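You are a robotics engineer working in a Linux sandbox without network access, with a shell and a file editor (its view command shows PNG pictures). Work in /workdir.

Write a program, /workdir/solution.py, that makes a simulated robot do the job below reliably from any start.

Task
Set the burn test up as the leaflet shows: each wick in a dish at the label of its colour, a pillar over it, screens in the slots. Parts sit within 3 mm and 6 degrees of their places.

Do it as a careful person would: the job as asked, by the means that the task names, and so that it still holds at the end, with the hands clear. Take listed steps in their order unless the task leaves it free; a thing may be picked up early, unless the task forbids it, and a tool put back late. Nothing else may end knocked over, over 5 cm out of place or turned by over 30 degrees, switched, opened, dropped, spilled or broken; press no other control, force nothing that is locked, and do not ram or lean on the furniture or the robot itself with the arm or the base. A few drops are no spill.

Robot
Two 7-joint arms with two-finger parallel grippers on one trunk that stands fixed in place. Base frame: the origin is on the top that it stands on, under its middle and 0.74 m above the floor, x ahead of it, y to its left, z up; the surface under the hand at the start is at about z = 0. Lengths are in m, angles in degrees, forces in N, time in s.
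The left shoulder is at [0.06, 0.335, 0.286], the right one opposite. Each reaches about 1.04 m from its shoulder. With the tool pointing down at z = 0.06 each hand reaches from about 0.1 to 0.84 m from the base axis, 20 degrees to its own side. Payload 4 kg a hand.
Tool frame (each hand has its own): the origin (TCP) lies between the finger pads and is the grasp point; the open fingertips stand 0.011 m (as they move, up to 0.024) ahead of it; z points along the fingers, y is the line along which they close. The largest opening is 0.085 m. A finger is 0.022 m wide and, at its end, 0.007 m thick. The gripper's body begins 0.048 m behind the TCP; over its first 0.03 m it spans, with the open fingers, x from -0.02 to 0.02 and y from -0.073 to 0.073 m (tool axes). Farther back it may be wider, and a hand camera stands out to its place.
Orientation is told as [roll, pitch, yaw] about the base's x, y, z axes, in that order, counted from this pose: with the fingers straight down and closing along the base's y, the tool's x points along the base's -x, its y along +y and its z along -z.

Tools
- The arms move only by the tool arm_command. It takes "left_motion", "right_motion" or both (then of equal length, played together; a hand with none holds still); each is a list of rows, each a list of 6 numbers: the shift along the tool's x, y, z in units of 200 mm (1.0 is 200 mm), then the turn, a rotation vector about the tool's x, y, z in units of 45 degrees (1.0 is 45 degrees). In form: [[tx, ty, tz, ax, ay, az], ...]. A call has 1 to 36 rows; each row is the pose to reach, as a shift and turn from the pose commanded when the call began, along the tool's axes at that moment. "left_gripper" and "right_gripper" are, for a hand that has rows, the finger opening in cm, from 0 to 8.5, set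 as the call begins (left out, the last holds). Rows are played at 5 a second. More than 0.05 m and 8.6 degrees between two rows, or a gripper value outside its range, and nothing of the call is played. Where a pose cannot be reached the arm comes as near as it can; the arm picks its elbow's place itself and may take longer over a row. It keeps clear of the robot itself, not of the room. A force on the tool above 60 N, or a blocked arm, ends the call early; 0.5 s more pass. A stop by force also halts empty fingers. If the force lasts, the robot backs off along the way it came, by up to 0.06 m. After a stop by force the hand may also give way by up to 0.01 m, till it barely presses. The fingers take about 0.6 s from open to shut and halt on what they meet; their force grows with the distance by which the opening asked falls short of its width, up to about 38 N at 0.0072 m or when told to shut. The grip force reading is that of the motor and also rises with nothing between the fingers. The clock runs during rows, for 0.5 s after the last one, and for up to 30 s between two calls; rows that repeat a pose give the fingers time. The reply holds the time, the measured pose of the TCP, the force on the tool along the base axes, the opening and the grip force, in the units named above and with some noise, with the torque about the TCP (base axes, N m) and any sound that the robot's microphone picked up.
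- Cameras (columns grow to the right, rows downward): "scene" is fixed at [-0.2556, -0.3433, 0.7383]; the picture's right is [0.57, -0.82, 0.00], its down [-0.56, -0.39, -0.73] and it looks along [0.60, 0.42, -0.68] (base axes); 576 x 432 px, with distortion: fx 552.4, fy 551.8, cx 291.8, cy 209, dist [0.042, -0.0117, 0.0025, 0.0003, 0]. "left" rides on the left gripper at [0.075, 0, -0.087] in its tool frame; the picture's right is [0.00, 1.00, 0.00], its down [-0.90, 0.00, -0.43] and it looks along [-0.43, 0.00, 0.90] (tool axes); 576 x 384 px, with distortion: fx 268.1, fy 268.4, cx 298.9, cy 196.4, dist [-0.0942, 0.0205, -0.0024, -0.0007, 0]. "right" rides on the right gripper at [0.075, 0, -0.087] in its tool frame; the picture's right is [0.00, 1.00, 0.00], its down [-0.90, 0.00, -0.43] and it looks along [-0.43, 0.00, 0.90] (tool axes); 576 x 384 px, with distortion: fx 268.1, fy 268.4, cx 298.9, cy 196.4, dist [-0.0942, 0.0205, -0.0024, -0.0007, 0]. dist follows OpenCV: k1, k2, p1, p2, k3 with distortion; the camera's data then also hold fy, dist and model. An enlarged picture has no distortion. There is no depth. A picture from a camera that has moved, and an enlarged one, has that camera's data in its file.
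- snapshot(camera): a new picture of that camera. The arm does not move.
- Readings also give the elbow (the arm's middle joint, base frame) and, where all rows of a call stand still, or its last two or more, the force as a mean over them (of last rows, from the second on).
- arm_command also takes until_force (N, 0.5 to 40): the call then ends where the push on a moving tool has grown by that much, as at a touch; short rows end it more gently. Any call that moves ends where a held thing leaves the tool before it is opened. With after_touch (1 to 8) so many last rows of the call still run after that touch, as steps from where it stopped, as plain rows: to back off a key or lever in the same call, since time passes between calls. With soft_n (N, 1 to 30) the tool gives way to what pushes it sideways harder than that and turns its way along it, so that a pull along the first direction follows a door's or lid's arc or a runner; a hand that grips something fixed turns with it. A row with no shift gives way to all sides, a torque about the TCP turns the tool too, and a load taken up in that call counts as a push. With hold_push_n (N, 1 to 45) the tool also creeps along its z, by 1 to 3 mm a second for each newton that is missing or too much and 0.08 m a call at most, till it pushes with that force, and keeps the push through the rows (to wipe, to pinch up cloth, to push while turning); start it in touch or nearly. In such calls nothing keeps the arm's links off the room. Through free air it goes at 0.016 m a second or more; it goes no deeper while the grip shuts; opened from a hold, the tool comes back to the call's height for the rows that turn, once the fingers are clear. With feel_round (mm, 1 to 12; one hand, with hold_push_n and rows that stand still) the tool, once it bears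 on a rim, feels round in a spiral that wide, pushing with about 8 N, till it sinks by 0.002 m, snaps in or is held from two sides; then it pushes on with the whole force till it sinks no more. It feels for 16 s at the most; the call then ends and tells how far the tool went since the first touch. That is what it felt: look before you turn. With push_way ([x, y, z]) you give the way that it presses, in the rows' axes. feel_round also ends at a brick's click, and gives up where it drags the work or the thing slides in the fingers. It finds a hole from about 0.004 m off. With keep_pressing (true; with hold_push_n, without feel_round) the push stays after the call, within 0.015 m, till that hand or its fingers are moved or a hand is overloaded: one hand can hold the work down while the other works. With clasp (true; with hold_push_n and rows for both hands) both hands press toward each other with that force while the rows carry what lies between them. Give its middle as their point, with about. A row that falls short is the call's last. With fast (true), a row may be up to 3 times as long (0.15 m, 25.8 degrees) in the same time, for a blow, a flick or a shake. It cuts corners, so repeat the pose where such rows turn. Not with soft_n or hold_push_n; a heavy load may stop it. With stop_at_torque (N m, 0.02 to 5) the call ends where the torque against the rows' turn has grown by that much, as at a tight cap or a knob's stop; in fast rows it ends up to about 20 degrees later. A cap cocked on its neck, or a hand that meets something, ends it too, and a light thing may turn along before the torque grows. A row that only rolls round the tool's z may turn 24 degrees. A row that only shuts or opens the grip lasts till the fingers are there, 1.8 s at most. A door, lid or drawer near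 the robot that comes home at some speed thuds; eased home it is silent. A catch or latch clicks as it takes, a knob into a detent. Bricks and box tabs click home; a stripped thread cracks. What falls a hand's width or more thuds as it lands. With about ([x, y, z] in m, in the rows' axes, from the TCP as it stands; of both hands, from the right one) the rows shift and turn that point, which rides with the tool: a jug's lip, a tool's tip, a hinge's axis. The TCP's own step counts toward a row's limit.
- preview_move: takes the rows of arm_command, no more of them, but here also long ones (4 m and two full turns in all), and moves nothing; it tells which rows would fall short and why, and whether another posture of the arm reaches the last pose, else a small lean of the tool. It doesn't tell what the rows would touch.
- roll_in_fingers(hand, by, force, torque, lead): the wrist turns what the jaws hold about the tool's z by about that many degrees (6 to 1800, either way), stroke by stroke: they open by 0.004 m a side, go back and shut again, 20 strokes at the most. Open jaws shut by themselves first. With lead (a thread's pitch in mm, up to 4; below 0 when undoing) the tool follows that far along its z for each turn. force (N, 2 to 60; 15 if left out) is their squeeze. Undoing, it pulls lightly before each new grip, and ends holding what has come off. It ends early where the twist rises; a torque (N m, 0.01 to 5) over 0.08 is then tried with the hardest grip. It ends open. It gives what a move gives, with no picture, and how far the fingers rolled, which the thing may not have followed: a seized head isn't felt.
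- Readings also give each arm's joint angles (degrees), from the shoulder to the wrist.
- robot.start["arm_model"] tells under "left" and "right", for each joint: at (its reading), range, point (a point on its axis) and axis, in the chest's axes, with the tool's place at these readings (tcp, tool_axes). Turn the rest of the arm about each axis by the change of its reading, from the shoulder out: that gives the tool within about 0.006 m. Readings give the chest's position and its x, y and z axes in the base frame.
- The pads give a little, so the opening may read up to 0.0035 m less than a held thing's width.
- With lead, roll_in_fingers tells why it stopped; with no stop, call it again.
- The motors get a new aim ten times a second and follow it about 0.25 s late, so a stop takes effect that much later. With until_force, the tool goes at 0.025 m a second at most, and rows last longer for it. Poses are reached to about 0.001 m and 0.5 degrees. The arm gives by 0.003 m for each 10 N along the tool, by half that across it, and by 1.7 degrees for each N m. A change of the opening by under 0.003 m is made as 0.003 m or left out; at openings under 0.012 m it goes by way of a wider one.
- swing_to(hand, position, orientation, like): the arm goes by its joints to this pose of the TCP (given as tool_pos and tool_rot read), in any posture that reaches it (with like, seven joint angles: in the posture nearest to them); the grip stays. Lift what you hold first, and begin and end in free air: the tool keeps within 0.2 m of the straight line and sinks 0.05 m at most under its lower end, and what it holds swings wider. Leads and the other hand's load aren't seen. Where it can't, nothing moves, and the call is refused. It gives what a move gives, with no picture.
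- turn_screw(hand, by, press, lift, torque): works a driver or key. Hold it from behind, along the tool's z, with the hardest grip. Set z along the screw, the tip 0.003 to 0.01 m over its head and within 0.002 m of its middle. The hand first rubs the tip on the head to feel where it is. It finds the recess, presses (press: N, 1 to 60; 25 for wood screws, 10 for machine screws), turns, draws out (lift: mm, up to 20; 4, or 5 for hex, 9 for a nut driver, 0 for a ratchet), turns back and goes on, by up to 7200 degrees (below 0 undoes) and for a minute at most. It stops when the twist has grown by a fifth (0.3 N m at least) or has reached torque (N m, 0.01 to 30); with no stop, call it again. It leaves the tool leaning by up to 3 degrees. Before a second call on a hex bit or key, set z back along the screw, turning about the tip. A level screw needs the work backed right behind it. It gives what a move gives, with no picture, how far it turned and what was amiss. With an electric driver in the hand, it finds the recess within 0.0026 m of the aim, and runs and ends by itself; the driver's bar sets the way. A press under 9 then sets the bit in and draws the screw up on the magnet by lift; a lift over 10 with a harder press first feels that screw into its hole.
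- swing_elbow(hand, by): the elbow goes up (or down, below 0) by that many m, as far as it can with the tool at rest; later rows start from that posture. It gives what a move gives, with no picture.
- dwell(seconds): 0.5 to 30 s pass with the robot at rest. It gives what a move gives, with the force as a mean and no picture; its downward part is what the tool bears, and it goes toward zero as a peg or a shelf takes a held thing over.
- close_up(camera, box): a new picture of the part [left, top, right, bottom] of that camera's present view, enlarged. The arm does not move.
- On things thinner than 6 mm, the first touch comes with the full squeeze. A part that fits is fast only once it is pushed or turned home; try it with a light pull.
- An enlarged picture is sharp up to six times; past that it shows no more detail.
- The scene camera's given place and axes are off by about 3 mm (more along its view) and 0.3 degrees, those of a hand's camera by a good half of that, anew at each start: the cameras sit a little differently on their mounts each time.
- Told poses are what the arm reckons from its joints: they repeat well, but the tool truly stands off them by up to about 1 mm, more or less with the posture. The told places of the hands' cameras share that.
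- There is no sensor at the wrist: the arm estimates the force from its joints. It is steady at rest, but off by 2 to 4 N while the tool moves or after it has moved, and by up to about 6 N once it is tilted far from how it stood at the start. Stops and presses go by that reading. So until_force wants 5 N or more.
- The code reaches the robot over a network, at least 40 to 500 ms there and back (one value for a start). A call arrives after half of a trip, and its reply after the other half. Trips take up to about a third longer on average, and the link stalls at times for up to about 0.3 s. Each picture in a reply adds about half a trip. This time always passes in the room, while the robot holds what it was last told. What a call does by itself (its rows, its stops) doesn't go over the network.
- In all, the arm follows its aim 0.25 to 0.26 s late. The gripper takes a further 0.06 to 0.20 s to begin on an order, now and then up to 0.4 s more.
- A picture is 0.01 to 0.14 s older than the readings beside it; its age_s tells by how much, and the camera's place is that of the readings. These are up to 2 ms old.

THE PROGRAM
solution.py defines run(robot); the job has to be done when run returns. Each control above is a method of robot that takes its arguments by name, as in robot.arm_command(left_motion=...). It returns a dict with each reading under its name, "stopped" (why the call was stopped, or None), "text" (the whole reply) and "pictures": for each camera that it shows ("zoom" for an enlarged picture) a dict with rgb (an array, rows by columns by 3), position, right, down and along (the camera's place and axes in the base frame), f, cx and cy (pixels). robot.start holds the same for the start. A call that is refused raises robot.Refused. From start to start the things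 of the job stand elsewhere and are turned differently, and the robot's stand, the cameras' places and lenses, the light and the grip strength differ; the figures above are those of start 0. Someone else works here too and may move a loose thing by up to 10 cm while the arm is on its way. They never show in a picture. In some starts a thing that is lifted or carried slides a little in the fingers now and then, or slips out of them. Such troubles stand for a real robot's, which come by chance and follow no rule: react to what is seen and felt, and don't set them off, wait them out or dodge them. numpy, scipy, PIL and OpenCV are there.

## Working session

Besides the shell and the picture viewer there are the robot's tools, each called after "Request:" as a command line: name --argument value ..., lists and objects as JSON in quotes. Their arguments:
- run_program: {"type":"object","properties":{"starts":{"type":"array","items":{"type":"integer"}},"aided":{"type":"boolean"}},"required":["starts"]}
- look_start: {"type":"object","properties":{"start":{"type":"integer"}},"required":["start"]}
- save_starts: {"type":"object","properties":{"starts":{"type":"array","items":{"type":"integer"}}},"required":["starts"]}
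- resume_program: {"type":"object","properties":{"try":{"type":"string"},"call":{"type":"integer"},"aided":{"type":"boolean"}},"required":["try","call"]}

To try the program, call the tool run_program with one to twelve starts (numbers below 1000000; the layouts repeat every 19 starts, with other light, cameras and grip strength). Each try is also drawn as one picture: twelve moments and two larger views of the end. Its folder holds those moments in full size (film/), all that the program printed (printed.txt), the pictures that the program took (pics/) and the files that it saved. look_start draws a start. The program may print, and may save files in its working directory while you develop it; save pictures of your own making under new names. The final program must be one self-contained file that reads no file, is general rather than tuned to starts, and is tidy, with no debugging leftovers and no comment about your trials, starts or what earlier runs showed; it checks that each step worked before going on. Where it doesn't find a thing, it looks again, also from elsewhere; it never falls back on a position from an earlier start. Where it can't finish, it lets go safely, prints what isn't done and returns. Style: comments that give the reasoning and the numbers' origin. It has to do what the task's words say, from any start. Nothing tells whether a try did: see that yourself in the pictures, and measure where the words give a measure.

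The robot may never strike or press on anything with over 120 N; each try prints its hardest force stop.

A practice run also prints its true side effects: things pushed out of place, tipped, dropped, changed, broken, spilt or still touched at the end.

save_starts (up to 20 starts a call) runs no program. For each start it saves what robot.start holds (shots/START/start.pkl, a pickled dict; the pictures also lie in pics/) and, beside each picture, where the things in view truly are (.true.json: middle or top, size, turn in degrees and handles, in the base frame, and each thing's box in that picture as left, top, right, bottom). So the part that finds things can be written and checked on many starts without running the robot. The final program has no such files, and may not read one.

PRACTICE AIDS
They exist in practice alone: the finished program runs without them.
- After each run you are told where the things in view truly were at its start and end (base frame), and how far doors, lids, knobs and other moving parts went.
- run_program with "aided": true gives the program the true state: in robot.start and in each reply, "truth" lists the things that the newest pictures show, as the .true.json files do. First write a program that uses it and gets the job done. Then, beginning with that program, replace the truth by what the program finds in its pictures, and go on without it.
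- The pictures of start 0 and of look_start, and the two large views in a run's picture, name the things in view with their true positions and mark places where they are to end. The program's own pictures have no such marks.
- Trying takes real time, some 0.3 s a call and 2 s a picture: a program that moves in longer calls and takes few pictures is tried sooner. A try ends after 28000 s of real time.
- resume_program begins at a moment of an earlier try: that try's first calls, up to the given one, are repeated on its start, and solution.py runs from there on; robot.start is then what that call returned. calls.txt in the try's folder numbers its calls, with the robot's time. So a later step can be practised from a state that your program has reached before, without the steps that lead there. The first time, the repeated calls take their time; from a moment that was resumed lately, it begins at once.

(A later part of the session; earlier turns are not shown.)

```bash
cd /workdir; cat src/c_find.py src/d_room.py
```

```text
# ---------------------------------------------------------------------------------------------
# Finding the things in the survey pictures
# ---------------------------------------------------------------------------------------------
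# Plans of the table: cell [row, column] lies at x = PLAN_X + row * CELL, y = PLAN_Y + column * CELL.
CELL, PLAN_X, PLAN_Y, PLAN_SHAPE = 2 * MM, -0.02, -0.46, (350, 640)
# The evidence from which a part counts as seen: between what real parts get and what cloth, wood
# grain or print get. A close picture of a free part shows more; fingers or its seat hide some of it.
SEEN, SEEN_FREE, SEEN_PARTLY = {"dish": 0.41, "wick": 0.45, "pillar": 0.57, "screen": 0.48}, 0.48, 0.4


def cell_point(row, column, z):
    return np.stack(np.broadcast_arrays(PLAN_X + row * CELL, PLAN_Y + column * CELL, z), -1)


def cell_of(points):
    index = np.rint((points[..., :2] - [PLAN_X, PLAN_Y]) / CELL).astype(int)
    return np.clip(index[..., 0], 0, PLAN_SHAPE[0] - 1), np.clip(index[..., 1], 0, PLAN_SHAPE[1] - 1)


def balanced(view):
    """Log colours with the table at zero: it is grey and fills most of a survey picture."""
    greyish = np.abs(view.log - view.log.mean(axis=2, keepdims=True)).max(axis=2) < 0.22
    return view.log - np.median(view.log[greyish & (view.clear > 0)], axis=0)


def plan_of(views, cues, z):
    """The mean of one cue picture per view on the plane at height z. What really lies at that
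    height falls on the same cells from all views; the rest is smeared out."""
    total, count = 0, 0
    for view, cue in zip(views, cues):
        lens = np.array([[view.f, 0, view.centre[0]], [0, view.f, view.centre[1]], [0, 0, 1]])
        cells = np.array([[0, CELL, PLAN_X], [CELL, 0, PLAN_Y], [0, 0, z], [0, 0, 1]])
        seen = view.clear.astype(np.float32)[..., None]
        both = cv2.warpPerspective(np.dstack([cue, np.ones_like(seen)]).astype(np.float32) * seen,
                                   lens @ inverse(view.camera)[:3] @ cells, PLAN_SHAPE[::-1],
                                   flags=cv2.INTER_LINEAR | cv2.WARP_INVERSE_MAP)
        total, count = total + both[..., :-1], count + both[..., -1:]
    return np.squeeze(total / np.maximum(count, 2))


def blobs(plan, z, radius, most):
    """The middles of the most marked patches of about that radius in a plan."""
    size = radius / CELL
    marked = cv2.GaussianBlur(plan, (0, 0), 0.5 * size) - cv2.GaussianBlur(plan, (0, 0), 1.2 * size)
    rows, columns = np.nonzero((marked == ndimage.maximum_filter(marked, int(1.5 * size))) & (marked > 0.05))
    best = np.argsort(-marked[rows, columns])[:most]
    return cell_point(rows[best], columns[best], z)


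def bars(plan, z, half, most, headings, apart=0.03):
    """The poses (x along the bar) at which a rectangle covers the most marked cells of a plan."""
    reach = int(np.hypot(*half) / CELL) + 1
    offsets = np.stack(np.mgrid[-reach:reach + 1, -reach:reach + 1], -1) * CELL
    cover = []
    for heading in headings:
        inside = np.clip((half - np.abs(offsets @ about("z", heading)[:2, :2])) / CELL + 0.5, 0, 1).prod(axis=2)
        cover.append(cv2.filter2D(plan.astype(np.float32), -1, inside / inside.sum(), borderType=cv2.BORDER_CONSTANT))
    best, heading = np.max(cover, axis=0), np.take(headings, np.argmax(cover, axis=0))
    rows, columns = np.nonzero((best == ndimage.maximum_filter(best, int(2 * apart / CELL))) & (best > 0.4))
    order = np.argsort(-best[rows, columns])[:most]
    return [pose_of(cell_point(row, column, z), about("z", heading[row, column]))
            for row, column in zip(rows[order], columns[order])]


def thin(cue, level):
    """0 to 1 where a cue stands out by level in a line of under 11 pixels."""
    ridge = cv2.morphologyEx(cue.astype(np.float32), cv2.MORPH_TOPHAT, np.ones((11, 11), np.uint8))
    return cv2.dilate(np.clip(ridge / level - 0.4, 0, 1), np.ones((3, 3), np.uint8))


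def streaks(volume, heights, axes, length, most):
    """Middle and direction of the best marked straight runs of that length in a stack of plans."""
    seeds = np.argwhere(volume > 0.5)
    seeds = seeds[::len(seeds) // 5000 + 1]
    runs = np.linspace(-0.5, 0.5, 13)[:, None, None] * length * axes[:, [2, 0, 1]] / [heights[1] - heights[0], CELL, CELL]
    reach = int(np.abs(runs).max()) + 2
    padded = np.pad(volume, reach)
    strides = np.array(padded.strides) // padded.itemsize
    marks = sum(padded.ravel()[((seeds + reach) @ strides)[:, None] + steps] for steps in np.rint(runs).astype(int) @ strides)
    middles, best = cell_point(seeds[:, 1], seeds[:, 2], heights[seeds[:, 0]]), marks.max(axis=1) / len(runs)
    for _ in range(most):
        if best.max(initial=0) > 0.4:
            seed = np.argmax(best)
            best[gap_between(middles, middles[seed]) < 15 * MM] = 0
            yield middles[seed], axes[np.argmax(marks[seed])]


def views_of(points, views):
    """The views that show these points; those of one hand if it has three, as the arms differ by 1 mm."""
    showing = [view for view in views if view.shows(view.project(points)[0]).all()]
    own = max(([view for view in showing if view.hand == hand] for hand in HANDS), key=len)
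    return own if len(own) >= 3 else showing


def find_slab(views):
    """The slab's pose and the colours of its labels from -x to +x, or None."""
    colours = [balanced(view) for view in views]
    plans = plan_of(views, [np.clip(c @ np.array(list(HUES.values())).T - 0.3, 0, 0.4) / 0.4 for c in colours], SLAB_TOP)
    spots = {colour: blobs(plans[..., i].copy(), SLAB_TOP, 15 * MM, 8) for i, colour in enumerate(HUES)}
    best, best_score = None, 0.45
    for labels in itertools.permutations(HUES):
        for first, middle, last in itertools.product(*(spots[colour] for colour in labels)):
            # A blob may lie anywhere along its 60 mm label.
            if abs(gap_between(first, last) - 0.2) > 0.05 or gap_between((first + last) / 2, middle) > 0.04:
                continue
            along = unit(last - first)
            turn = np.column_stack([along, np.cross(UP, along), UP])
            pose = pose_of((first + middle + last) / 3 - turn @ [0, LABEL_Y, SLAB_TOP], turn)
            pose, edges = fit(slab_outline(labels), pose, views_of(middle, views), (12, 4, 0, 0, 0, 2), pose[:3, 3], turn)
            if score_of(edges) > best_score:
                best, best_score = (pose, labels), score_of(edges)
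    return best


def posed(kind, middle, axis, colour=""):
    return Part(kind, pose_of(middle - axis * HEIGHT[kind] / 2, least_turn(UP, axis)), colour)


def guesses(kind, views, room):
    """Rough poses in which parts of a kind may lie, each with the spread of its error."""
    colours = [balanced(view) for view in views]
    whites = [np.clip(c.min(axis=2) / 0.5, 0, 1) for c in colours]
    headings = about("z", np.arange(0, 360, 30))[:, :, 0]
    if kind == "dish":
        for spot in blobs(plan_of(views, whites, 24 * MM), 18 * MM, HALF[kind], 10):
            for axis in (UP, *unit(UP + 0.3 * headings[::2])):
                yield posed(kind, spot, axis), (4, 4, 4, 7, 7, 0)
    elif kind == "pillar":
        yellows = [np.clip((c @ YELLOW - 0.25) / 0.35, 0, 1) for c in colours]
        # The top of a standing pillar may be burnt out to white.
        tops = plan_of(views, [np.maximum(y, np.clip(c[..., 1] / 0.5 - 0.5, 0, 1)) for y, c in zip(yellows, colours)], 57 * MM)
        for spot in blobs(tops, 31 * MM, HALF[kind], 24):
            yield posed(kind, spot, UP), (5, 5, 5, 2, 2, 0)
        for spot in blobs(plan_of(views, yellows, 26 * MM), 22 * MM, HALF[kind], 24):
            for axis in headings[:6]:
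                yield posed(kind, spot, axis), (6, 6, 4, 3, 3, 10)
    elif kind == "wick":
        heights = np.arange(2, 92, 4) * MM
        cues = [np.dstack([thin(c @ hue, 0.2) for hue in STEM_HUES.values()]) for c in colours]
        volume = np.stack([plan_of(views, cues, z) for z in heights]) * room.bare()[..., None]
        tabs = blobs(plan_of(views, whites, 7 * MM), 40 * MM, HALF[kind], 30)
        # 600 directions, spread evenly over a half sphere by the golden angle, lie 6 degrees apart.
        rise, turn = (np.arange(600) + 0.5) / 600, np.arange(600) * 2.39996
        axes = np.column_stack([np.sqrt(1 - rise ** 2) * np.cos(turn), np.sqrt(1 - rise ** 2) * np.sin(turn), rise])
        for i, colour in enumerate(HUES):
            for middle, axis in streaks(volume[..., i], heights, axes, 54 * MM, 16):
                for sign in (1, -1):
                    yield posed(kind, middle - sign * axis * 3 * MM, sign * axis, colour), (5, 5, 5, 6, 6, 6)
            for spot in tabs:
                yield posed(kind, spot, UP, colour), (3, 3, 4, 1, 1, 0)
            # A wick that lies on its tab's rim and its tip has its middle 6 mm over the ground.
            for level in np.searchsorted(heights, 5 * MM + np.array([0, BOARD_TOP, SLAB_TOP])):
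                for bar in bars(volume[level, ..., i], heights[level], np.array([28, 1]) * MM, 6, range(0, 180, 6)):
                    for sign in (1, -1):
                        axis = unit(sign * bar[:3, 0] - LYING_WICK_SLOPE * UP)
                        yield posed(kind, bar[:3, 3] - 3 * MM * axis, axis, colour), (6, 6, 2, 2, 2, 3)
    else:
        top = BOARD_TOP + HEIGHT[kind]
        plan = plan_of(views, [thin(c.min(axis=2), 0.25) for c in colours], top)
        for bar in bars(plan, top, np.array([HALF[kind], MM]), 8, range(0, 180, 3), 20 * MM):
            yield Part(kind, shifted(bar, -UP * HEIGHT[kind])), (4, 4, 2, 2, 2, 2)


def evidence(part, edges):
    """The share of a part's outline that the pictures back; of a wick, stem and tab each."""
    if part.kind != "wick":
        return score_of(edges)
    support = edges.support()
    return np.sqrt(np.prod([support[chosen].sum() / max(chosen.sum(), 8) for chosen in (edges.tinted, ~edges.tinted)]))


def stem_contrast(part, views):
    """By how much each hue stands out along a wick's stem, against the ground 4 mm to either side."""
    stem, contrasts = place(part.pose, np.linspace(12, 64, 20)[:, None] * MM * UP), [np.zeros(3)]
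    for view in views:
        side = unit(np.cross(stem - view.camera[:3, 3], part.pose[:3, 2]))
        pixels = view.project(stem + np.array([-4, 0, 4])[:, None, None] * MM * side)[0]
        left, middle, right = view.read(view.log, pixels) @ np.array(list(HUES.values())).T
        contrasts.append((middle - np.maximum(left, right))[view.shows(pixels).all(axis=0)])
    return dict(zip(HUES, np.median(np.vstack(contrasts), axis=0)))


def right_way_round(pillar, view):
    """The pillar, turned end for end if its end that faces the camera calls for that. Across the
    funnel's rim the brightness jumps by a tenth or more; on the plain top it runs on evenly."""
    eye = place(inverse(pillar.pose), view.camera[:3, 3])
    on_top = eye[2] > HEIGHT["pillar"] / 2
    end = HEIGHT["pillar"] * on_top
    pixels = view.project(place(pillar.pose, np.stack([ring(r * MM, end, 24)[:, :3] for r in (6.5, 9.5, 12.5)])))[0]
    if abs(unit(eye - end * UP)[2]) < 0.4 or not view.shows(pixels).all():
        return pillar
    funnel = np.median(np.abs(np.diff(view.read(view.log, pixels).mean(axis=2), 2, axis=0))) > 0.055
    return posed("pillar", pillar.middle, -pillar.pose[:3, 2]) if funnel == on_top else pillar


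def refit(part, views, spread, axes=np.eye(3), pivot=None):
    """The part as these views show it, and the evidence for it."""
    pose, edges = fit(outline_of(part), part.pose, views, spread, part.middle if pivot is None else pivot, axes)
    return Part(part.kind, pose, part.colour), evidence(part, edges)


def find_parts(kind, views, room):
    """The parts of a kind that two or more views show, the surest first."""
    found = []
    for guess, spread in guesses(kind, views, room):
        showing = views_of(place(guess.pose, np.outer([0, HEIGHT[kind]], UP)), views)
        if len(showing) < 2 or not room.in_front(guess.middle):
            continue
        part, score = refit(guess, showing, spread)
        if score > 0.55 * SEEN[kind]:
            # A second search from there gets out of near misses, and tries a pillar end for end.
            again = [part, posed(kind, part.middle, -part.pose[:3, 2])] if kind == "pillar" else [part]
            found += [(part, score)] + [refit(other, showing, spread) for other in again]
    kept = []
    for part, score in sorted(found, key=lambda entry: -entry[1]):
        if score > SEEN[kind] and all(gap_between(part.middle, other.middle) > 20 * MM for other in kept):
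            if kind != "wick" or stem_contrast(part, views)[part.colour] > 0.05:
                kept.append(part)
    return kept


# ---------------------------------------------------------------------------------------------
# What the arms have to keep off
# ---------------------------------------------------------------------------------------------
BOARD_HALF, RACK_HALF, RACK_TOP = np.array([120, 80]) * MM, np.array([47, 11]) * MM, 27 * MM
WOOD = np.array([0.24, 0.19])  # log R/G and log G/B of the boards, against the table
# The leaflet is a wedge whose face leans back by 0.53 of its height. A wall may be right behind it.
LEAFLET_HALF, LEAFLET_TOP, LEAFLET_DEPTH, LEAFLET_LEAN = 0.21, 0.265, 0.19, 0.53
FAR_LIMIT, RIGHT_LIMIT = 0.6, -0.43  # the survey shows no more of the table than this
LINK_R = 50 * MM


def chain(points, radius, pitch):
    """Spheres [x, y, z, radius] along the lines that join the points."""
    runs = [np.linspace(a, b, int(gap_between(a, b) / pitch) + 2) for a, b in itertools.pairwise(np.array(points))]
    return np.pad(np.vstack(runs), ((0, 0), (0, 1)), constant_values=radius)


# The robot's middle post (foot, bracket, pole), as the hand cameras show it.
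POST = np.vstack([chain([(0, 0, 0), (0, 0, 0.04)], 0.055, 0.02), chain([(-0.1, 0, 0.097), (0.06, 0, 0.097)], 0.035, 0.02),
                  chain([(0, 0, 0.11), (-0.155, 0, 0.75)], 0.025, 0.025)])


def hull(kind):
    """Points all over a part, closer to one another than a finger is wide."""
    half, top = HALF[kind], HEIGHT[kind]
    if kind == "screen":
        return np.vstack([line((-half, 0, z), (half, 0, z), 16) for z in np.linspace(0, top, 8)])[:, :3]
    if kind == "wick":
        return np.vstack([ring(half, 0, 12)[:, :3], np.linspace(0, top, 15)[:, None] * UP])
    return np.vstack([ring(half, z, 24) for z in np.linspace(0, top, 4)])[:, :3]


HULLS = {kind: hull(kind) for kind in HALF}


def spheres_of(part):
    return np.pad(place(part.pose, HULLS[part.kind]), ((0, 0), (0, 1)), constant_values=STEM_R)


def footprint(pose, half):
    """The cells of the plan under a rectangle."""
    cells = place(inverse(pose), cell_point(*np.indices(PLAN_SHAPE), 0))
    return np.all(np.abs(cells[..., :2]) < half, axis=-1)


def grown(mask, distance):
    """A mask widened by a distance; a negative one narrows it."""
    if distance < 0:
        return ~grown(~mask, -distance)
    return cv2.distanceTransform((~mask).astype(np.uint8), cv2.DIST_L2, 5) * CELL <= distance


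class Room:
    """The heights of boards, slab and cloths over the table, the leaflet and the walls."""

    def __init__(self, views, slab):
        colours = [balanced(view) for view in views]
        plan = plan_of(views, colours, 0)
        # The leaflet's foot is a long straight step from grey to white; its frame has y toward the robot.
        white = np.clip(plan.mean(axis=2) / 0.25, 0, 1)
        step = np.clip(np.roll(white, -3, axis=0) - np.roll(white, 3, axis=0), 0, 0.6) / 0.6
        feet = bars(step, 0, np.array([LEAFLET_HALF, CELL]), 1, range(60, 121))
        self.leaflet = feet[0] if feet else pose_of((FAR_LIMIT, 0, 0), about("z", 90))
        wood = gap_between(-np.diff(plan_of(views, colours, BOARD_TOP), axis=2), WOOD) < 0.13
        self.boards = np.zeros(PLAN_SHAPE, bool)
        for board in bars(wood, 0, BOARD_HALF, 2, range(0, 180, 3), 0.14):
            self.boards |= footprint(board, BOARD_HALF + CELL)
        # Cloth is what else is coloured and, unlike any part, over 70 mm wide; its corners go with it.
        coloured = (np.ptp(plan, axis=2) > 0.2) & ~self.boards & ~footprint(slab, SLAB_HALF + 10 * MM)
        for distance in np.array([-4, 4 + 12, -12]) * MM:  # drops the stems of wicks, then closes gaps
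            coloured = grown(coloured, distance)
        self.cloth = coloured & grown(grown(coloured, -35 * MM), 90 * MM)
        self.racks = np.zeros(PLAN_SHAPE, bool)
        self.furnish(slab, [])

    def furnish(self, slab, loose):
        """Updates the heights with the slab's place and with what the loose parts tell."""
        for part in loose:
            if part.kind == "pillar":
                self.cloth &= ~footprint(pose_of(part.middle), 45 * MM)
            if part.kind == "screen" and tilt_of(part.pose) < 6:
                self.racks |= footprint(part.pose, RACK_HALF)
        # One picture tells no heights of cloth: it is taken for a heap up to 0.13 m high.
        heap = np.minimum(ndimage.distance_transform_edt(self.cloth) * CELL * 1.2, 0.13)
        self.heights = np.max([heap, self.boards * BOARD_TOP, self.racks * RACK_TOP,
                               footprint(slab, SLAB_HALF + CELL) * SLAB_TOP], axis=0)

    def clearance(self, points):
        """How far points are from all of that; below zero they are inside."""
        along, ahead, height = np.moveaxis(place(inverse(self.leaflet), points), -1, 0)
        return np.min([height - self.heights[cell_of(points)], ahead + LEAFLET_DEPTH, points[..., 1] - RIGHT_LIMIT,
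                       np.max([(ahead + LEAFLET_LEAN * height) / np.hypot(1, LEAFLET_LEAN),
                               np.abs(along) - LEAFLET_HALF, height - LEAFLET_TOP], axis=0)], axis=0)

    def in_front(self, points):
        """Whether points are off the leaflet, which has pictures of parts."""
        along, ahead, _ = np.moveaxis(place(inverse(self.leaflet), points), -1, 0)
        return (ahead > 0) | (np.abs(along) > LEAFLET_HALF)

    def bare(self):
        """The cells without print or folds of cloth, whose lines look like stems."""
        return self.in_front(cell_point(*np.indices(PLAN_SHAPE), 0)) & ~grown(self.cloth, -8 * MM)

    def rested(self, part):
        """The part set square on the ground, if it is as near to that as the survey's error."""
        pose = part.pose
        if tilt_of(pose) < 3 and part.kind != "screen":
            pose = posed(part.kind, part.middle, UP).pose
        points = place(pose, HULLS[part.kind])
        under = self.heights[cell_of(points)]
        gap = np.min(points[:, 2] - under) - STEM_R * (part.kind == "wick" and tilt_of(pose) > 3) / 2
        flat = np.ptp(under) == 0
        return Part(part.kind, shifted(pose, -gap * UP) if flat and abs(gap) < 4 * MM else pose, part.colour)
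```

```bash
cd /workdir; cat src/e_arm.py src/f_plan.py
```

```text
# ---------------------------------------------------------------------------------------------
# An arm: a model of its joints, and the calls that move it
# ---------------------------------------------------------------------------------------------
# Joint angles within which rows are followed without the elbow swinging out: well inside the
# stated ranges, and 12 degrees or more from the straight wrist.
JOINT_LOW, JOINT_HIGH = np.array([-165, -115, -120, 22, -140, 10, -142]), np.array([165, 115, 120, 143, 140, 110, 142])
SWIVELS = (0, 15, -15, 30, -30, 45, -45, 60, -60)
PARKS = {"left": (0.33, 0.52, 0.36), "right": (0.36, -0.30, 0.36)}  # where one hand waits while the other works
OPEN = 85 * MM
WIDE_BOX = [110, 0, 488, 252]  # all of a hand camera's view that lies ahead of the fingers


class Trouble(Exception):
    """A step did not work. The job looks at the table again and goes on from what it finds."""


def split(start, goals, step, turn):
    """Poses from start through the goals, at most that step and turn apart."""
    poses = []
    for a, b in itertools.pairwise([start, *goals]):
        twist = np.append(b[:3, 3] - a[:3, 3], Rotation.from_matrix(b[:3, :3] @ a[:3, :3].T).as_rotvec())
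        count = int(max(np.linalg.norm(twist[:3]) / step, turn_between(a, b) / turn)) + 1
        poses += [twisted(a, twist * (i + 1) / count, a[:3, 3]) for i in range(count)]
    return poses


def upright_tool(position, heading=0):
    """The fingers straight down, and the camera on the side of that heading."""
    return pose_of(position, about("z", heading + 180) @ TOOL_DOWN)


class Arm:
    def __init__(self, robot, hand):
        self.robot, self.hand = robot, hand
        start, model = robot.start, robot.start["arm_model"][hand]
        chest = pose_of(start["chest position"], np.transpose(start["chest axes"]))
        self.model_at, self.model_points = np.array(model["at"]), place(chest, np.array(model["point"]))
        self.model_axes = unit(np.array(model["axis"]) @ chest[:3, :3].T)
        self.model_tool = chest @ pose_of(model["tcp"], Rotation.from_matrix(np.transpose(model["tool_axes"])).as_matrix())
        self.read(start)
        self.aim, self.park = self.tool, upright_tool(PARKS[hand])
        self.lens = start["pictures"][hand]
        self.eye, self.mount = inverse(self.tool) @ camera_of(self.lens), np.eye(4)

    def read(self, reply):
        turn = Rotation.from_euler("xyz", reply[f"{self.hand}_tool_rot"], degrees=True).as_matrix()
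        self.tool = pose_of(reply[f"{self.hand}_tool_pos"], turn @ TOOL_DOWN)
        self.joints, self.gap = np.array(reply[f"{self.hand}_joint angles"]), reply[f"{self.hand}_finger_gap"]

    # The model
    def forward(self, joints):
        """The tool's pose, and a point and the direction of each joint's axis."""
        moved, points, axes = np.eye(4), [], []
        for point, axis, angle in zip(self.model_points, self.model_axes, np.radians(joints - self.model_at)):
            points.append(place(moved, point))
            axes.append(moved[:3, :3] @ axis)
            turn = cv2.Rodrigues(axis * angle)[0]
            moved = moved @ pose_of(point - turn @ point, turn)
        return moved @ self.model_tool, np.array(points), np.array(axes)

    def toward(self, joints, pose):
        """The joints after a short way to a pose. Like the robot, it moves them least."""
        for _ in range(2):
            tool, points, axes = self.forward(joints)
            slopes = np.hstack([np.cross(axes, tool[:3, 3] - points), axes])
            miss = np.append(pose[:3, 3] - tool[:3, 3], cv2.Rodrigues(pose[:3, :3] @ tool[:3, :3].T)[0])
            joints = joints + np.degrees(slopes @ np.linalg.solve(slopes.T @ slopes + 1e-6 * np.eye(6), miss))
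        return joints

    def posture(self, pose):
        """The joints for a pose, or None. The elbow stands over the line from shoulder to wrist,
        or is swung about it by as little as brings all joints into their ranges."""
        shoulder, elbow, wrist = self.model_points[[1, 3, 5]]
        upper, fore = gap_between(shoulder, elbow), gap_between(elbow, wrist)
        reach = pose[:3, 3] - gap_between(wrist, self.model_tool[:3, 3]) * pose[:3, 2] - shoulder
        bend = np.arccos(np.clip((reach @ reach - upper ** 2 - fore ** 2) / (2 * upper * fore), -1, 1))
        pitch = np.arctan2(np.hypot(*reach[:2]), reach[2]) - np.arctan2(fore * np.sin(bend), upper + fore * np.cos(bend))
        swung = Rotation.from_rotvec(np.outer(SWIVELS, unit(reach)), degrees=True)
        upper_arm = swung * Rotation.from_euler("ZY", [np.arctan2(reach[1], reach[0]), pitch])
        hand = (upper_arm * Rotation.from_euler("y", bend)).inv() * Rotation.from_matrix(pose[:3, :3] * [-1, -1, 1])
        # Of the two ways to turn the shoulder, take the one with the upper arm less rolled.
        first = upper_arm.as_euler("ZYZ", degrees=True)
        first = np.where(np.abs(first[:, 2:]) > 90, first * [1, -1, 1] + [180, 0, 180], first)
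        angles = np.column_stack([first, np.full(len(first), np.degrees(bend)), hand.as_euler("ZYZ", degrees=True)])
        # The two arms are mirror images, so their rolling joints count opposite ways.
        side = -self.model_axes[0, 2]
        for joints in (angles * [-side, 1, side, 1, side, 1, side] + 180) % 360 - 180:
            if self.allows(joints, 5):
                return self.toward(joints, pose)
        return None

    @staticmethod
    def allows(joints, margin=0):
        return np.all((joints > JOINT_LOW + margin) & (joints < JOINT_HIGH - margin))

    def links(self, joints):
        """Spheres over the upper arm, the forearm and the wrist."""
        return chain(self.forward(joints)[1][[1, 3, 5, 6]], LINK_R, 0.04)

    def column(self):
        return chain([self.model_points[0] * [1, 1, 0], self.model_points[1]], LINK_R + 5 * MM, 0.03)

    def parked_spheres(self):
        """What the other arm has to keep off; 80 mm holds the hand and its camera."""
        hand = chain(place(self.park, np.array([(0, 0, -0.03), (0.03, 0, -0.14)])), 0.08, 0.04)
        return np.vstack([self.column(), self.links(self.posture(self.park)), hand])

    @property
    def parked(self):
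        return gap_between(self.tool[:3, 3], self.park[:3, 3]) < 0.01

    # The robot
    def follow(self, goals, step=0.035, turn=7.0, **options):
        """Moves the tool through poses in straight lines. Returns why it was stopped, or None."""
        poses, stopped = split(self.aim, goals, step, turn), None
        while poses and not stopped:
            batch, poses = poses[:36], poses[36:]
            rows = [np.append(way[:3, 3] / 0.2, Rotation.from_matrix(way[:3, :3]).as_rotvec(degrees=True) / 45).tolist()
                    for way in inverse(self.aim) @ batch]
            reply = self.robot.arm_command(**{f"{self.hand}_motion": rows}, **options)
            self.read(reply)
            # Rows count from the pose last commanded, unless the arm did not get there.
            stopped, self.aim = reply["stopped"], batch[-1]
            if not stopped and (gap_between(self.tool[:3, 3], self.aim[:3, 3]) > 8 * MM or turn_between(self.tool, self.aim) > 4):
                stopped = "it fell short"
            if stopped:
                self.aim = self.tool
        return stopped

    def move(self, goals, **options):
        stopped = self.follow(goals, **options)
        if stopped:
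            raise Trouble(f"the {self.hand} arm was stopped: {stopped}")

    def grip(self, opening):
        """Sets the fingers. They need up to 0.4 s to begin and 0.6 s to move; rows last 0.2 s."""
        self.follow([self.aim] * 4, **{f"{self.hand}_gripper": 100 * opening})

    def swing(self, pose, like):
        turn = Rotation.from_matrix(pose[:3, :3] @ TOOL_DOWN).as_euler("xyz", degrees=True)
        reply = self.robot.swing_to(hand=self.hand, position=pose[:3, 3].tolist(), orientation=turn.tolist(), like=like.tolist())
        self.read(reply)
        self.aim = self.tool if reply["stopped"] else pose
        if reply["stopped"]:
            raise Trouble(f"the {self.hand} arm was stopped: {reply['stopped']}")

    def look(self, points=None):
        """An enlarged picture that holds these points, or the wide one."""
        box = WIDE_BOX
        if points is not None:
            local = place(inverse(self.tool @ self.eye), points)
            pixels = self.lens["f"] * local[:, :2] / np.maximum(local[:, 2:], 0.02) + [self.lens["cx"], self.lens["cy"]]
            size = np.array(self.lens["rgb"].shape[1::-1])
            # Enlarging by over six adds nothing.
            half = size / 2 * np.clip(np.max((np.ptp(pixels, axis=0) + 16) / size), 1 / 6, 0.8)
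            middle = np.clip((pixels.min(axis=0) + pixels.max(axis=0)) / 2, half, size - half)
            box = np.rint([*(middle - half), *(middle + half)]).astype(int).tolist()
        picture = self.robot.close_up(camera=self.hand, box=box)["pictures"]["zoom"]
        return View(picture, self.hand, camera_of(picture) @ inverse(self.eye), self.gap, self.mount)


# ---------------------------------------------------------------------------------------------
# Planning how a part gets to its place
# ---------------------------------------------------------------------------------------------
@dataclass
class Grip:
    """Openings: to go round the part, to hold it, and the part's width. lowest is the height of the
    pads' lowest corner over the part's foot, for a standing and for a lying part."""
    wide: float
    shut: float
    width: float
    lowest: tuple


# 7 mm to each side leaves room for errors; 4 mm under the width squeezes with about 20 N. The pads
# stay 1.5 mm over the slab with a dish and 6 mm over the dish with a pillar. A wick or a screen is
# held by its top 25 to 30 mm; a lying wick nearer to its tab, where the stem is clear of the ground.
GRIPS = {"dish": Grip(68 * MM, 50 * MM, 54 * MM, (10.5 * MM, 10.5 * MM)),
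         "wick": Grip(18 * MM, 0, 2.7 * MM, (44 * MM, 23 * MM)),
         "pillar": Grip(52 * MM, 34 * MM, 38 * MM, (26 * MM, 19 * MM)),
         "screen": Grip(18 * MM, 0, 3 * MM, (65 * MM, 65 * MM))}
HOVER = 50 * MM  # this far back along the tool, the camera has the part in the middle of its picture
SWING_HEIGHTS = (0.16, 0.22, 0.28, 0.34)  # the lowest clears all parts, the highest the leaflet too
# The height of what a part's foot has to pass on its way in: the slab, the dish's rim, the wick's tip.
ENTRY = {"dish": SLAB_TOP, "wick": SEATED["dish"] + HEIGHT["dish"], "pillar": SEATED["wick"] + HEIGHT["wick"]}
FLOOR = 1 * MM  # kept under the fingertips
# Kept round each box of the hand (pads, finger backs, knuckles, links, twice; the body) and the arm.
BOX_MARGINS, LINK_MARGIN = np.array([0.5, 0.5, 2, 3] * 2 + [6] * len(BODY_BOXES)) * MM, 12 * MM
BOX_GRID = np.array(list(itertools.product((0, 0.5, 1), repeat=3)))
TIPS = [0, 1, 4, 5]


def lies(pose):
    return tilt_of(pose) > 55


def backed(tool, distance=HOVER):
    return shifted(tool, -distance * tool[:3, 2])


def raised(tool, height):
    return shifted(tool, UP * max(height - tool[2, 3], 0))


def spun(pose, kind):
    """The poses that look the same, as the part is round or, a screen, alike on both sides.
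    Those of a round part begin with one that has its y level."""
    first = np.degrees(np.arctan2(pose[2, 1], pose[2, 0]))
    spins = (0, 180) if kind == "screen" else first + np.arange(0, 360, 15)
    return [pose @ pose_of(turn=about("z", spin)) for spin in spins]


def corner_first(target, depth, inset=4 * MM, lean=12):
    """A screen that leans in its plane, with its corner on the camera's side that deep in the slot
    and that far from where it ends up. At 12 degrees the other corner is 17 mm higher."""
    corner = np.array([-HALF["screen"], 0, 0])
    return target @ pose_of(corner + [inset, 0, SLAB_TOP - SEATED["screen"] - depth], about("y", -lean)) @ pose_of(-corner)


def poised(kind, target):
    """A part 5 mm over the first thing that it has to pass on its way to the target."""
    if kind == "screen":
        return corner_first(target, -5 * MM)
    return shifted(target, (ENTRY[kind] + 5 * MM - SEATED[kind]) * UP)


def hand_boxes(shut, wide):
    return np.concatenate([finger_boxes(shut, wide), BODY_BOXES])


def box_points(boxes):
    return boxes[:, :1] + BOX_GRID * np.diff(boxes, axis=1)


def box_distances(boxes, points):
    outside = np.maximum(np.maximum(boxes[:, :1] - points, points - boxes[:, 1:]), 0)
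    return np.linalg.norm(outside, axis=2)


def grasp_of(room, kind, pose, lean):
    """The tool's pose in the part's frame, or None. The fingers close along the part's y; the tool
    leans by lean about that line, and the part's axis runs through the end of the pads."""
    grip = GRIPS[kind]
    tip, turn = tip_of(grip.width), TOOL_DOWN @ about("y", -lean)
    # Leaning by over 60 degrees, or with one finger above the other, the hand would be in the table.
    rise = pose[2, :3] * [1, 0, 1]
    if angle_between(pose[:3, :3] @ turn[:, 2], -UP) > 60 or np.linalg.norm(rise) < 0.9:
        return None
    lowest = grip.lowest[int(lies(pose))]
    square_end = lowest + PAD_HALF * (abs(turn[2, 0]) + abs(turn[2, 2]))
    grasp = pose_of(square_end * UP - (tip - PAD_HALF) * turn[:, 2], turn)
    # Where the ground is in the way, the tool rises in the plane of the pads.
    pads = box_points(finger_boxes(grip.shut, grip.wide)[TIPS])
    grasp = shifted(grasp, rise / (rise @ rise) * max(FLOOR - room.clearance(place(pose @ grasp, pads)).min(), 0))
    # A grip on under 6 mm of the part's length would be a hinge.
    axis = place(inverse(grasp), np.arange(0, HEIGHT[kind], 0.5 * MM)[:, None] * UP)
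    held = box_distances(np.array([[[-PAD_HALF, -1, tip - 38 * MM], [PAD_HALF, 1, tip]]]), axis) == 0
    return grasp if held.sum() * 0.5 * MM >= 6 * MM else None


def lean_cost(lean):
    return (lean / 60) ** 2 + abs(lean) / 120


@dataclass
class Plan:
    """source and target are the part's poses, spun so that the same grasp fits both."""
    arm: Arm
    part: Part
    goal: Part
    lean: float
    source: np.ndarray
    target: np.ndarray
    grasp: np.ndarray
    cost: float
    carry: list = None


class Space:
    """The room with all that stands in it, as one arm has to mind it."""

    def __init__(self, room, arm, other, parts):
        self.room, self.arm = room, arm
        self.things = np.vstack([POST, other.parked_spheres(), *map(spheres_of, parts)])
        self.near_hand = np.vstack([self.things, arm.column()])

    def spare(self, tool, joints, boxes):
        """The least clearance of hand and arm beyond their margins."""
        to_room = self.room.clearance(place(tool, box_points(boxes))).min(axis=1) - BOX_MARGINS
        # Fingertips are meant to come close to the ground.
        to_room[TIPS] = np.where(to_room[TIPS] > 0, 1, to_room[TIPS])
        local = place(inverse(tool), self.near_hand[:, :3])
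        near = gap_between(local, -0.08 * UP) < 0.16 + self.near_hand[:, 3]
        to_things = (box_distances(boxes, local[near]) - self.near_hand[near, 3]).min(axis=1, initial=1) - BOX_MARGINS
        links = self.arm.links(joints)[:, :3]
        to_links = min(self.room.clearance(links).min(), (cdist(links, self.things[:, :3]) - self.things[:, 3]).min())
        return min(to_room.min(), to_things.min(), to_links - LINK_R - LINK_MARGIN)

    def load_spare(self, kind, pose):
        points = place(pose, HULLS[kind])
        return min(self.room.clearance(points).min(), (cdist(points, self.near_hand[:, :3]) - self.near_hand[:, 3]).min())

    def cost(self, tool, boxes):
        """How awkward a pose is: a tight fit weighs most, then joints near their ends, then lean."""
        joints = self.arm.posture(tool)
        spare = -1 if joints is None else self.spare(tool, joints, boxes)
        if spare < 0:
            return np.inf
        strain = np.sum(((2 * joints - JOINT_LOW - JOINT_HIGH) / (JOINT_HIGH - JOINT_LOW)) ** 6)
        return (4 * max(1 - spare / (12 * MM), 0) ** 2 + strain + (abs(joints[2]) + 0.2 * abs(joints[6])) / 180
                + lean_cost(angle_between(tool[:3, 2], -UP)))

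    def trace(self, joints, goals, boxes):
        """The joints after rows through these poses, or None if there is no free way to their end."""
        if joints is None:
            return None
        for pose in split(self.arm.forward(joints)[0], goals, 0.015, 8):
            joints = self.arm.toward(joints, pose)
            if not self.arm.allows(joints) or self.spare(pose, joints, boxes) < 0:
                return None
        return joints

    def carry(self, plan, height):
        """Poses that lift the part to that height and take it, level, over its target, or None.
        They follow an even turn of all joints, which keeps them inside their ranges."""
        def levelled(tool):
            return shifted(tool, UP * (height - place(tool @ inverse(plan.grasp), HULLS[plan.part.kind])[:, 2].min()))

        ends = [self.arm.posture(levelled(pose @ plan.grasp)) for pose in (plan.source, plan.target)]
        if any(joints is None for joints in ends):
            return None
        count = int(np.abs(ends[1] - ends[0]).max() / 4) + 2
        poses = [levelled(self.arm.forward(joints)[0]) for joints in np.linspace(*ends, count)]
        # 12 mm allows for a part that hangs a little lower or askew in the fingers.
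        way = split(poses[0] @ inverse(plan.grasp), poses @ inverse(plan.grasp), 10 * MM, 6)
        free = all(self.load_spare(plan.part.kind, pose) > 12 * MM for pose in reversed(way))
        return poses if free else None

    def route(self, goal):
        """How the open hand gets to a pose: it rises to start, swings to end with the joints like,
        and comes down. Returns these three for the lowest way that is free, or None."""
        arm, boxes, shares = self.arm, hand_boxes(OPEN, OPEN), np.linspace(0, 1, 21)[1:]
        for first, second in sorted(itertools.product(SWING_HEIGHTS, repeat=2), key=sum):
            start, end = raised(arm.aim, first), raised(goal, second)
            like, risen = arm.posture(end), arm.joints
            if like is None or self.trace(like, [goal], boxes) is None:
                continue
            for pose in split(arm.tool, [start], 0.03, 10):
                risen = arm.toward(risen, pose)
            # A swing turns all joints evenly, but only roughly so: midway it gets 15 mm more room.
            if all(self.spare(arm.forward(joints)[0], joints, boxes) > 60 * MM * share * (1 - share)
                   for share, joints in zip(shares, risen + shares[:, None] * (like - risen))):
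                return start, end, like
        return None

    def rehearse(self, plan):
        """Whether the whole move is free; it takes the lowest way, as what slips then falls least."""
        kind, pick, put = plan.part.kind, plan.source @ plan.grasp, plan.target @ plan.grasp
        boxes, opened = hand_boxes(GRIPS[kind].shut, GRIPS[kind].wide), hand_boxes(GRIPS[kind].wide, OPEN)
        first = self.arm.posture(raised(backed(pick), SWING_HEIGHTS[0]))
        holding = self.trace(self.trace(first, [backed(pick)], opened), [pick], boxes)
        for height in np.array([45, 60, 80, 105, 130, 160, 200]) * MM if holding is not None else []:
            plan.carry = self.carry(plan, height)
            if plan.carry:
                left = self.trace(holding, [*plan.carry, poised(kind, plan.target) @ plan.grasp, put, backed(put)], boxes)
                if self.trace(left, [raised(backed(put), SWING_HEIGHTS[0])], opened) is not None:
                    return self.route(backed(pick)) is not None
        return False


def best_plan(spaces, parts, goals):
    """The least awkward way to take one of the parts to a goal of its colour, or None.
    spaces(part) gives each arm's Space without that part."""
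    def least_cost(option):
        part, lean = option
        return lean_cost(abs(lean) - tilt_of(part.pose)) + min(lean_cost(abs(lean) - tilt_of(goal.pose)) for goal in goals)

    def cheapest(options):
        return sorted(options, key=lambda option: option[0])[:3]

    best, best_cost = None, np.inf
    for part, lean in sorted(itertools.product(parts, range(-170, 181, 10)), key=least_cost):
        # Joints and clearances always add 0.3 or more to what the lean costs.
        if least_cost((part, lean)) + 0.3 >= best_cost:
            break
        # Leaning the other way, the shut fingers would hide a thin part's foot from the camera.
        if lean < 0 and part.kind in ("wick", "screen") and not lies(goals[0].pose):
            continue
        boxes = hand_boxes(GRIPS[part.kind].shut, GRIPS[part.kind].wide)
        for space in spaces(part):
            grasps = [(source, grasp_of(space.room, part.kind, source, lean)) for source in spun(part.pose, part.kind)]
            picks = cheapest((space.cost(source @ grasp, boxes), source, grasp) for source, grasp in grasps if grasp is not None)
            if not picks or picks[0][0] + 0.3 >= best_cost:
                continue
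            puts = cheapest((space.cost(target @ picks[0][2], boxes), goal, target)
                            for goal in goals if goal.colour == part.colour for target in spun(goal.pose, goal.kind))
            for (pick_cost, source, grasp), (put_cost, goal, target) in itertools.product(picks, puts):
                plan = Plan(space.arm, part, goal, lean, source, target, grasp, pick_cost + put_cost)
                if plan.cost < best_cost and space.rehearse(plan):
                    best, best_cost = plan, plan.cost
    return best


def stations(space, part):
    """Poses in which the part could be put by, upright or lying, where there is most free ground."""
    heights = space.room.heights
    cells = cell_point(*np.indices(PLAN_SHAPE), heights)
    taken = (heights > BOARD_TOP) | (space.room.clearance(cells + 5 * MM * UP) < 0)
    taken[cell_of(space.near_hand[space.near_hand[:, 2] < 0.15])] = True
    flat = ~grown(heights != ndimage.maximum_filter(heights, 3), 50 * MM)
    # Both arms reach well to between 0.25 and 0.5 m from the robot's middle.
    handy = flat & (cells[..., 0] > 0.15) & (np.abs(np.linalg.norm(cells[..., :2], axis=-1) - 0.38) < 0.13)
    free = ndimage.distance_transform_edt(~taken) * CELL * handy
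    for _ in range(5):
        spot = cells[np.unravel_index(np.argmax(free), PLAN_SHAPE)]
        if free.max() < 50 * MM:
            return
        free[gap_between(cells, spot) < 0.12] = 0
        slope = LYING_WICK_SLOPE if part.kind == "wick" else 0
        axes = [UP, *unit(about("z", np.arange(0, 360, 45))[:, :, 0] - slope * UP)]
        poses = [pose_of(spot, least_turn(UP, axis)) for axis in axes]
        yield [Part(part.kind, shifted(pose, UP * (spot[2] - place(pose, HULLS[part.kind])[:, 2].min())), part.colour)
               for pose in poses]


def roundabout_plan(spaces, part, goals):
    """A first move to a station from which the part can go to a goal, at once or else by way of a
    second station; or None."""
    if not best_plan(spaces, [part], [part]):
        return None  # it can't even be lifted
    around = spaces(part)
    spots = list(stations(around[0], part))
    for _ in range(2):
        handy = []
        for choices in spots:
            onward = [best_plan(lambda _: around, [station], goals) for station in choices if station not in goals]
            for second in sorted(filter(None, onward), key=lambda plan: plan.cost):
                first = best_plan(spaces, [part], [second.part])
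                if first:
                    return first
                handy.append(second.part)
        if not handy:
            break
        goals = handy
    return None


def next_plan(spaces, parts, goals):
    """A lying part needs more room at its place, so it goes before its neighbours if it can."""
    for lying in (True, False):
        group = [part for part in parts if lies(part.pose) == lying]
        detours = (roundabout_plan(spaces, part, goals) for part in group)
        plan = best_plan(spaces, group, goals) or next(filter(None, detours), None)
        if plan:
            return plan
    return None
```

```bash
cd /workdir; cat dev/dbg.py dev/tv.py dev/rep.py dev/wh.py dev/mk.sh; ls dev runs | head -100
```

```text
# ======================= development logging (not part of the solution) =======================
import pickle, time, traceback, builtins
np.set_printoptions(suppress=True, linewidth=200, precision=1)
_LOG=[]; _SHOTS=[]; _ST={'clock':0,'truth':None,'job':None,'tag':''}
def _log(*a): _LOG.append('%6.1f '%_ST['clock']+' '.join(str(x) for x in a))
def _flush():
    open('log.txt','w').write('\n'.join(_LOG)+'\n'); pickle.dump(_SHOTS,open('looks.pkl','wb'))
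def _mm(v): return (np.asarray(v)*1000).round(1)
class _Robot:
    def __init__(s,r): s.r=r; s.start=r.start; s.Refused=r.Refused; s.n=0
    def __getattr__(s,k):
        f=getattr(s.r,k)
        def g(**kw):
            s.n+=1
            try: rep=f(**kw)
            except s.r.Refused as e: _log('REFUSED',k,e); raise
            _ST['clock']=rep.get('clock',_ST['clock']); _ST['rep']=rep
            if 'truth' in rep and rep.get('pictures'): _ST['truth']=rep['truth']
            if k=='close_up': _ST['pic']=rep['pictures']['zoom']
            if rep.get('stopped') and 'as much as was asked' not in rep['stopped']: _log('  STOPPED',rep['stopped'][:200])
            t=rep.get('text','')
            for w in ('thud','sound','click','crack'):
                if w in t and k!='close_up': i=t.index(w); _log('  TEXT',t[max(0,i-60):i+80].replace('\n',' ')); break
            return rep
        return g
def _true(part):
    key={'dish':'drip dish','wick':part.colour+' test wick','pillar':'pillar','screen':'draught'}[part.kind]
    c=[t for t in _ST['truth'] or [] if key in t['name']]
    if not c: return ''
    t=min(c,key=lambda t:gap_between(np.array(t['centre']),part.middle))
    return 'err %s tilt %.1f/%s'%(_mm(part.middle-t['centre']),tilt_of(part.pose),t['tilt'])+(' yaw %.1f/%s'%(np.degrees(np.arctan2(part.pose[1,0],part.pose[0,0])),t['yaw']) if part.kind=='screen' else '')
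def _wrap(cls,name,after=None,before=None):
    f=getattr(cls,name)
    def g(self,*a,**k):
        if before: before(self,*a,**k)
        r=f(self,*a,**k)
        if after: after(r,self,*a,**k)
        return r
    setattr(cls,name,g)
def _fol(r,arm,goals,**k):
    goals=list(goals)
    rep=_ST['rep']; e=_mm(arm.tool[:3,3]-goals[-1][:3,3])
    if _ST['tag']!='sweep': _log('   mv#%d'%arm.robot.n,arm.hand[0],_mm(arm.tool[:3,3]),'e',e,'%.1fdeg'%turn_between(arm.tool,goals[-1]),'F',np.array(rep[arm.hand+'_contact_force']),'gap %.1f'%(arm.gap*1000),'q',arm.joints.round().astype(int),'TOUCH' if r and 'asked' in r else r or '')
_wrap(Arm,'follow',_fol)
_wrap(Arm,'swing',lambda r,arm,pose,like:_log('   swing#%d'%arm.robot.n,arm.hand[0],_mm(pose[:3,3]),'dq %.0f'%np.abs(arm.joints-like).max()))
def _look(v,arm,*a):
    p=dict(_ST['pic']); p['png']=cv2.imencode('.jpg',p.pop('rgb'),[cv2.IMWRITE_JPEG_QUALITY,96])[1]; v.id=len(_SHOTS)
    _SHOTS.append(dict(pic=p,hand=arm.hand,tool=v.tool,gap=arm.gap,mount=arm.mount.copy(),truth=_ST['truth'],tag=_ST['tag'],fits=[]))
_wrap(Arm,'look',_look)
_refit=refit
def refit(part,views,spread,*a,**k):
    r=_refit(part,views,spread,*a,**k)
    if _ST['tag'] not in('sweep','find'):
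        _log('  fit v%d'%views[0].id,part.name,'%.2f'%r[1],'moved',_mm(r[0].middle-part.middle),'%.1fdeg'%turn_between(r[0].pose,part.pose),_true(r[0]))
        for v in views: _SHOTS[v.id]['fits'].append((part.kind,part.colour,part.pose.copy(),r[0].pose.copy(),spread,a))
    return r
_find_parts=find_parts
def find_parts(*a):
    _ST['tag']='find'; r=_find_parts(*a); _ST['tag']=''; return r
_fit=fit
def fit(outline,pose,views,*a,**k):
    r=_fit(outline,pose,views,*a,**k)
    if _ST['job'] and outline is _ST['job'].outline:
        _log('  slab v%d %.2f n%d'%(views[0].id,score_of(r[1]),len(r[1].points)),_mm(r[0][:3,3]-pose[:3,3]),'%.2fdeg'%turn_between(r[0],pose))
        for v in views: _SHOTS[v.id]['slab']=r[0]
    return r
def _tag(t): return lambda *a,**k:_ST.update(tag=t)
_wrap(Job,'sweep',_tag(''),_tag('sweep'))
def _surv(r,job):
    _ST['job']=job; _log('SURVEY',[(p.name,_mm(p.middle).round().tolist(),round(tilt_of(p.pose))) for p in job.loose]); _flush()
    pickle.dump(dict(slabs=job.slabs,mounts={a.hand:a.mount for a in job.arms},loose=[(p.kind,p.pose,p.colour) for p in job.loose]),open('state%d.pkl'%job.surveys,'wb'))
_wrap(Job,'survey',_surv)
def _tr(job,plan,seat): _ST['tag']=plan.part.name; _log('PLAN',plan.part.name,plan.arm.hand,'lean',plan.lean,'tilt %.0f cost %.1f'%(tilt_of(plan.source),plan.cost),_mm(plan.part.middle),'->',_mm(plan.goal.middle),'' if seat else 'STATION'); _flush()
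_wrap(Job,'transfer',None,_tr)
_wrap(Job,'lower',lambda r,*a,**k:_log('  lower -> %.1f'%(r*1000)))
_wrap(Job,'check',None,lambda job:(_log('CHECK'),_ST.update(tag='check')))
def print(*a): _log('PRINT',*a); builtins.print('%.0f'%_ST['clock'],*[str(x)[:150] for x in a])
_run=run
def run(robot):
    try: _run(_Robot(robot))
    except BaseException: _log(traceback.format_exc()); raise
    finally: _flush()
# offline helpers on top of src
import glob,time,sys
exec(open('/workdir/dev/meas.py').read())
for f in sorted(glob.glob('/workdir/src/[a-g]_*.py')): exec(compile(open(f).read(),f,'exec'))
def toolpose(v): return pose_of(v['pos'],Rotation.from_euler('xyz',v['rot'],degrees=True).as_matrix()@TOOL_DOWN)
def mkviews(d,mounts=None):
    mounts=mounts or {h:np.eye(4) for h in HANDS}; out=[]
    for v in d['views']:
        w=View(v['pic'],v['hand'],toolpose(v),v['gap'],mounts[v['hand']]); w.tag=v['tag']; w.rgb=v['pic']['rgb']; w.truth=v.get('truth'); w.gap=v['gap']; out.append(w)
    return out,mounts
def trueslab(T):
    t=[t for t in T if 'slab' in t['name']][0]; return pose_of([*t['centre'][:2],0],about('z',t['yaw']))
def yaw(P): return np.degrees(np.arctan2(P[1,0],P[0,0]))
def draw(view,outline,pose,im=None,k=1,hidden_by=()):
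    im=cv2.resize(view.rgb,None,fx=k,fy=k,interpolation=cv2.INTER_CUBIC) if im is None else im
    e=find_edges(outline,pose,view,0,hidden_by)
    if len(e.points):
        for p,s in zip(view.project(e.points)[0],e.support()): cv2.circle(im,tuple(np.rint(((p+0.5)*k-0.5)*8).astype(int)),8,(0,255,255) if s>0.5 else (255,0,255),-1,cv2.LINE_AA,3)
    return im
LAB=('red','green','blue')
def calib(s):
    d=survey(s); V,M=mkviews(d); S=trueslab(d['truth']); P={}
    for h in HANDS: P[h]=calibrate([v for v in V if v.hand==h and v.tag in('cal','wide')],slab_outline(LAB),S)
    return d,V,M,P
KIND={'drip dish':'dish','wick':'wick','pillar':'pillar','draught':'screen'}
def trueparts(T):
    out=[]
    for t in T:
        for k,kind in KIND.items():
            if k in t['name']:
                R=about('z',t['yaw']) if kind=='screen' else np.eye(3)
                p=Part(kind,pose_of(np.array(t['centre'])-UP*HEIGHT[kind]/2,R),t['name'].split()[0] if kind=='wick' else ''); p.t=t; out.append(p)
    return out
def crop(view,outline,pose,size=400,pad=1.25,hidden_by=()):
    s=outline(place(inverse(pose),view.camera[:3,3])); uv=view.project(place(pose,s[:,:3]))[0]
    c=(uv.min(0)+uv.max(0))/2; r=max((uv.max(0)-uv.min(0)).max()/2*pad,20); k=size/2/r
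    A=np.array([[k,0,size/2-k*c[0]],[0,k,size/2-k*c[1]]]); im=cv2.warpAffine(view.rgb,A,(size,size),flags=cv2.INTER_CUBIC)
    e=find_edges(outline,pose,view,0,hidden_by)
    if len(e.points):
        for p,s in zip(view.project(e.points)[0],e.support()): cv2.circle(im,tuple(np.rint((A[:,:2]@p+A[:,2])*8).astype(int)),9,(0,255,255) if s>0.5 else (255,0,255),-1,cv2.LINE_AA,3)
    return im
def looks(run):
    L=pickle.load(open(f'/workdir/runs/{run}/looks.pkl','rb')); out=[]
    for i,s in enumerate(L):
        p=s['pic']; p['rgb']=cv2.imdecode(p.pop('png'),1); v=View(p,s['hand'],s['tool'],s['gap'],s['mount']); v.rgb=p['rgb']; v.s=s; v.id=i; v.gap=s['gap']; out.append(v)
    return out
def show(v,k=1,which=3):
    im=cv2.resize(v.rgb,None,fx=k,fy=k,interpolation=cv2.INTER_CUBIC)
    for f in v.s['fits']: draw(v,outline_of(Part(f[0],f[which],f[1])),f[which],im,k)
    if 'slab' in v.s: draw(v,slab_outline(LAB),v.s['slab'],im,k)
    return lab(im,'%d'%v.id)
import sys,re,glob
for d in sorted(glob.glob('/workdir/runs/%s_*'%sys.argv[1])):
    print('==',d.split('/')[-1])
    for l in open(d+'/log.txt'):
        m=re.search(r'fit v\d+ (.*?) ([01]\.\d\d) moved \[(.*?)\] ([\d.]+)deg',l); lo=re.search(r'lower -> (\S+)',l)
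        big=m and (float(m[2])<0.55 or max(abs(float(x)) for x in m[3].split())>2.2 or float(m[4])>3)
        if big or (lo and float(lo[1])>1.5) or re.search('PRINT|STOPPED|REFUSED|TEXT|STATION|Error',l): print(l.rstrip()[:170])
# when did things move? usage: wh.py run name
import pickle,sys,numpy as np
L=pickle.load(open(f'/workdir/runs/{sys.argv[1]}/looks.pkl','rb')); last=None
for i,s in enumerate(L):
    for t in s['truth'] or []:
        if sys.argv[2] in t['name']:
            c=np.array(t['centre'])
            if last is None or np.abs(c-last).max()>0.0015: print(i,s['tag'],c.round(4),t['tilt'])
            last=c
#!/bin/bash
cd /workdir; if [ "$1" = final ]; then cat src/*.py > solution.py; else cat src/*.py dev/dbg.py $1 > solution.py; fi; python3 -c "import ast;ast.parse(open('/workdir/solution.py').read())"
dev:
a1.py
a2.py
a3.py
base.py
dbg.py
ex1.py
ex2.py
ex3.py
g0.py
g1.py
g2.py
hd.py
kin0.py
meas.py
mk.sh
mkstate.py
mont.py
p1.py
p2.py
p3.py
rep.py
sub.py
tfind.py
tplan.py
tv.py
wh.py

runs:
002_start7
003_start0
004_start0
005_start0
006_start0
007_start1
007_start4
008_start0
008_start1
008_start2
008_start3
008_start4
008_start5
008_start6
008_start7
008_start8
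008_start9
009_start10
009_start11
009_start12
009_start13
009_start14
009_start15
009_start16
009_start17
009_start18
010_start5
011_start5
012_start5
013_start0
013_start5
014_start0
014_start18
014_start5
014_start7
015_start19
015_start20
015_start21
015_start22
015_start23
015_start24
015_start25
015_start27
015_start28
015_start29
```

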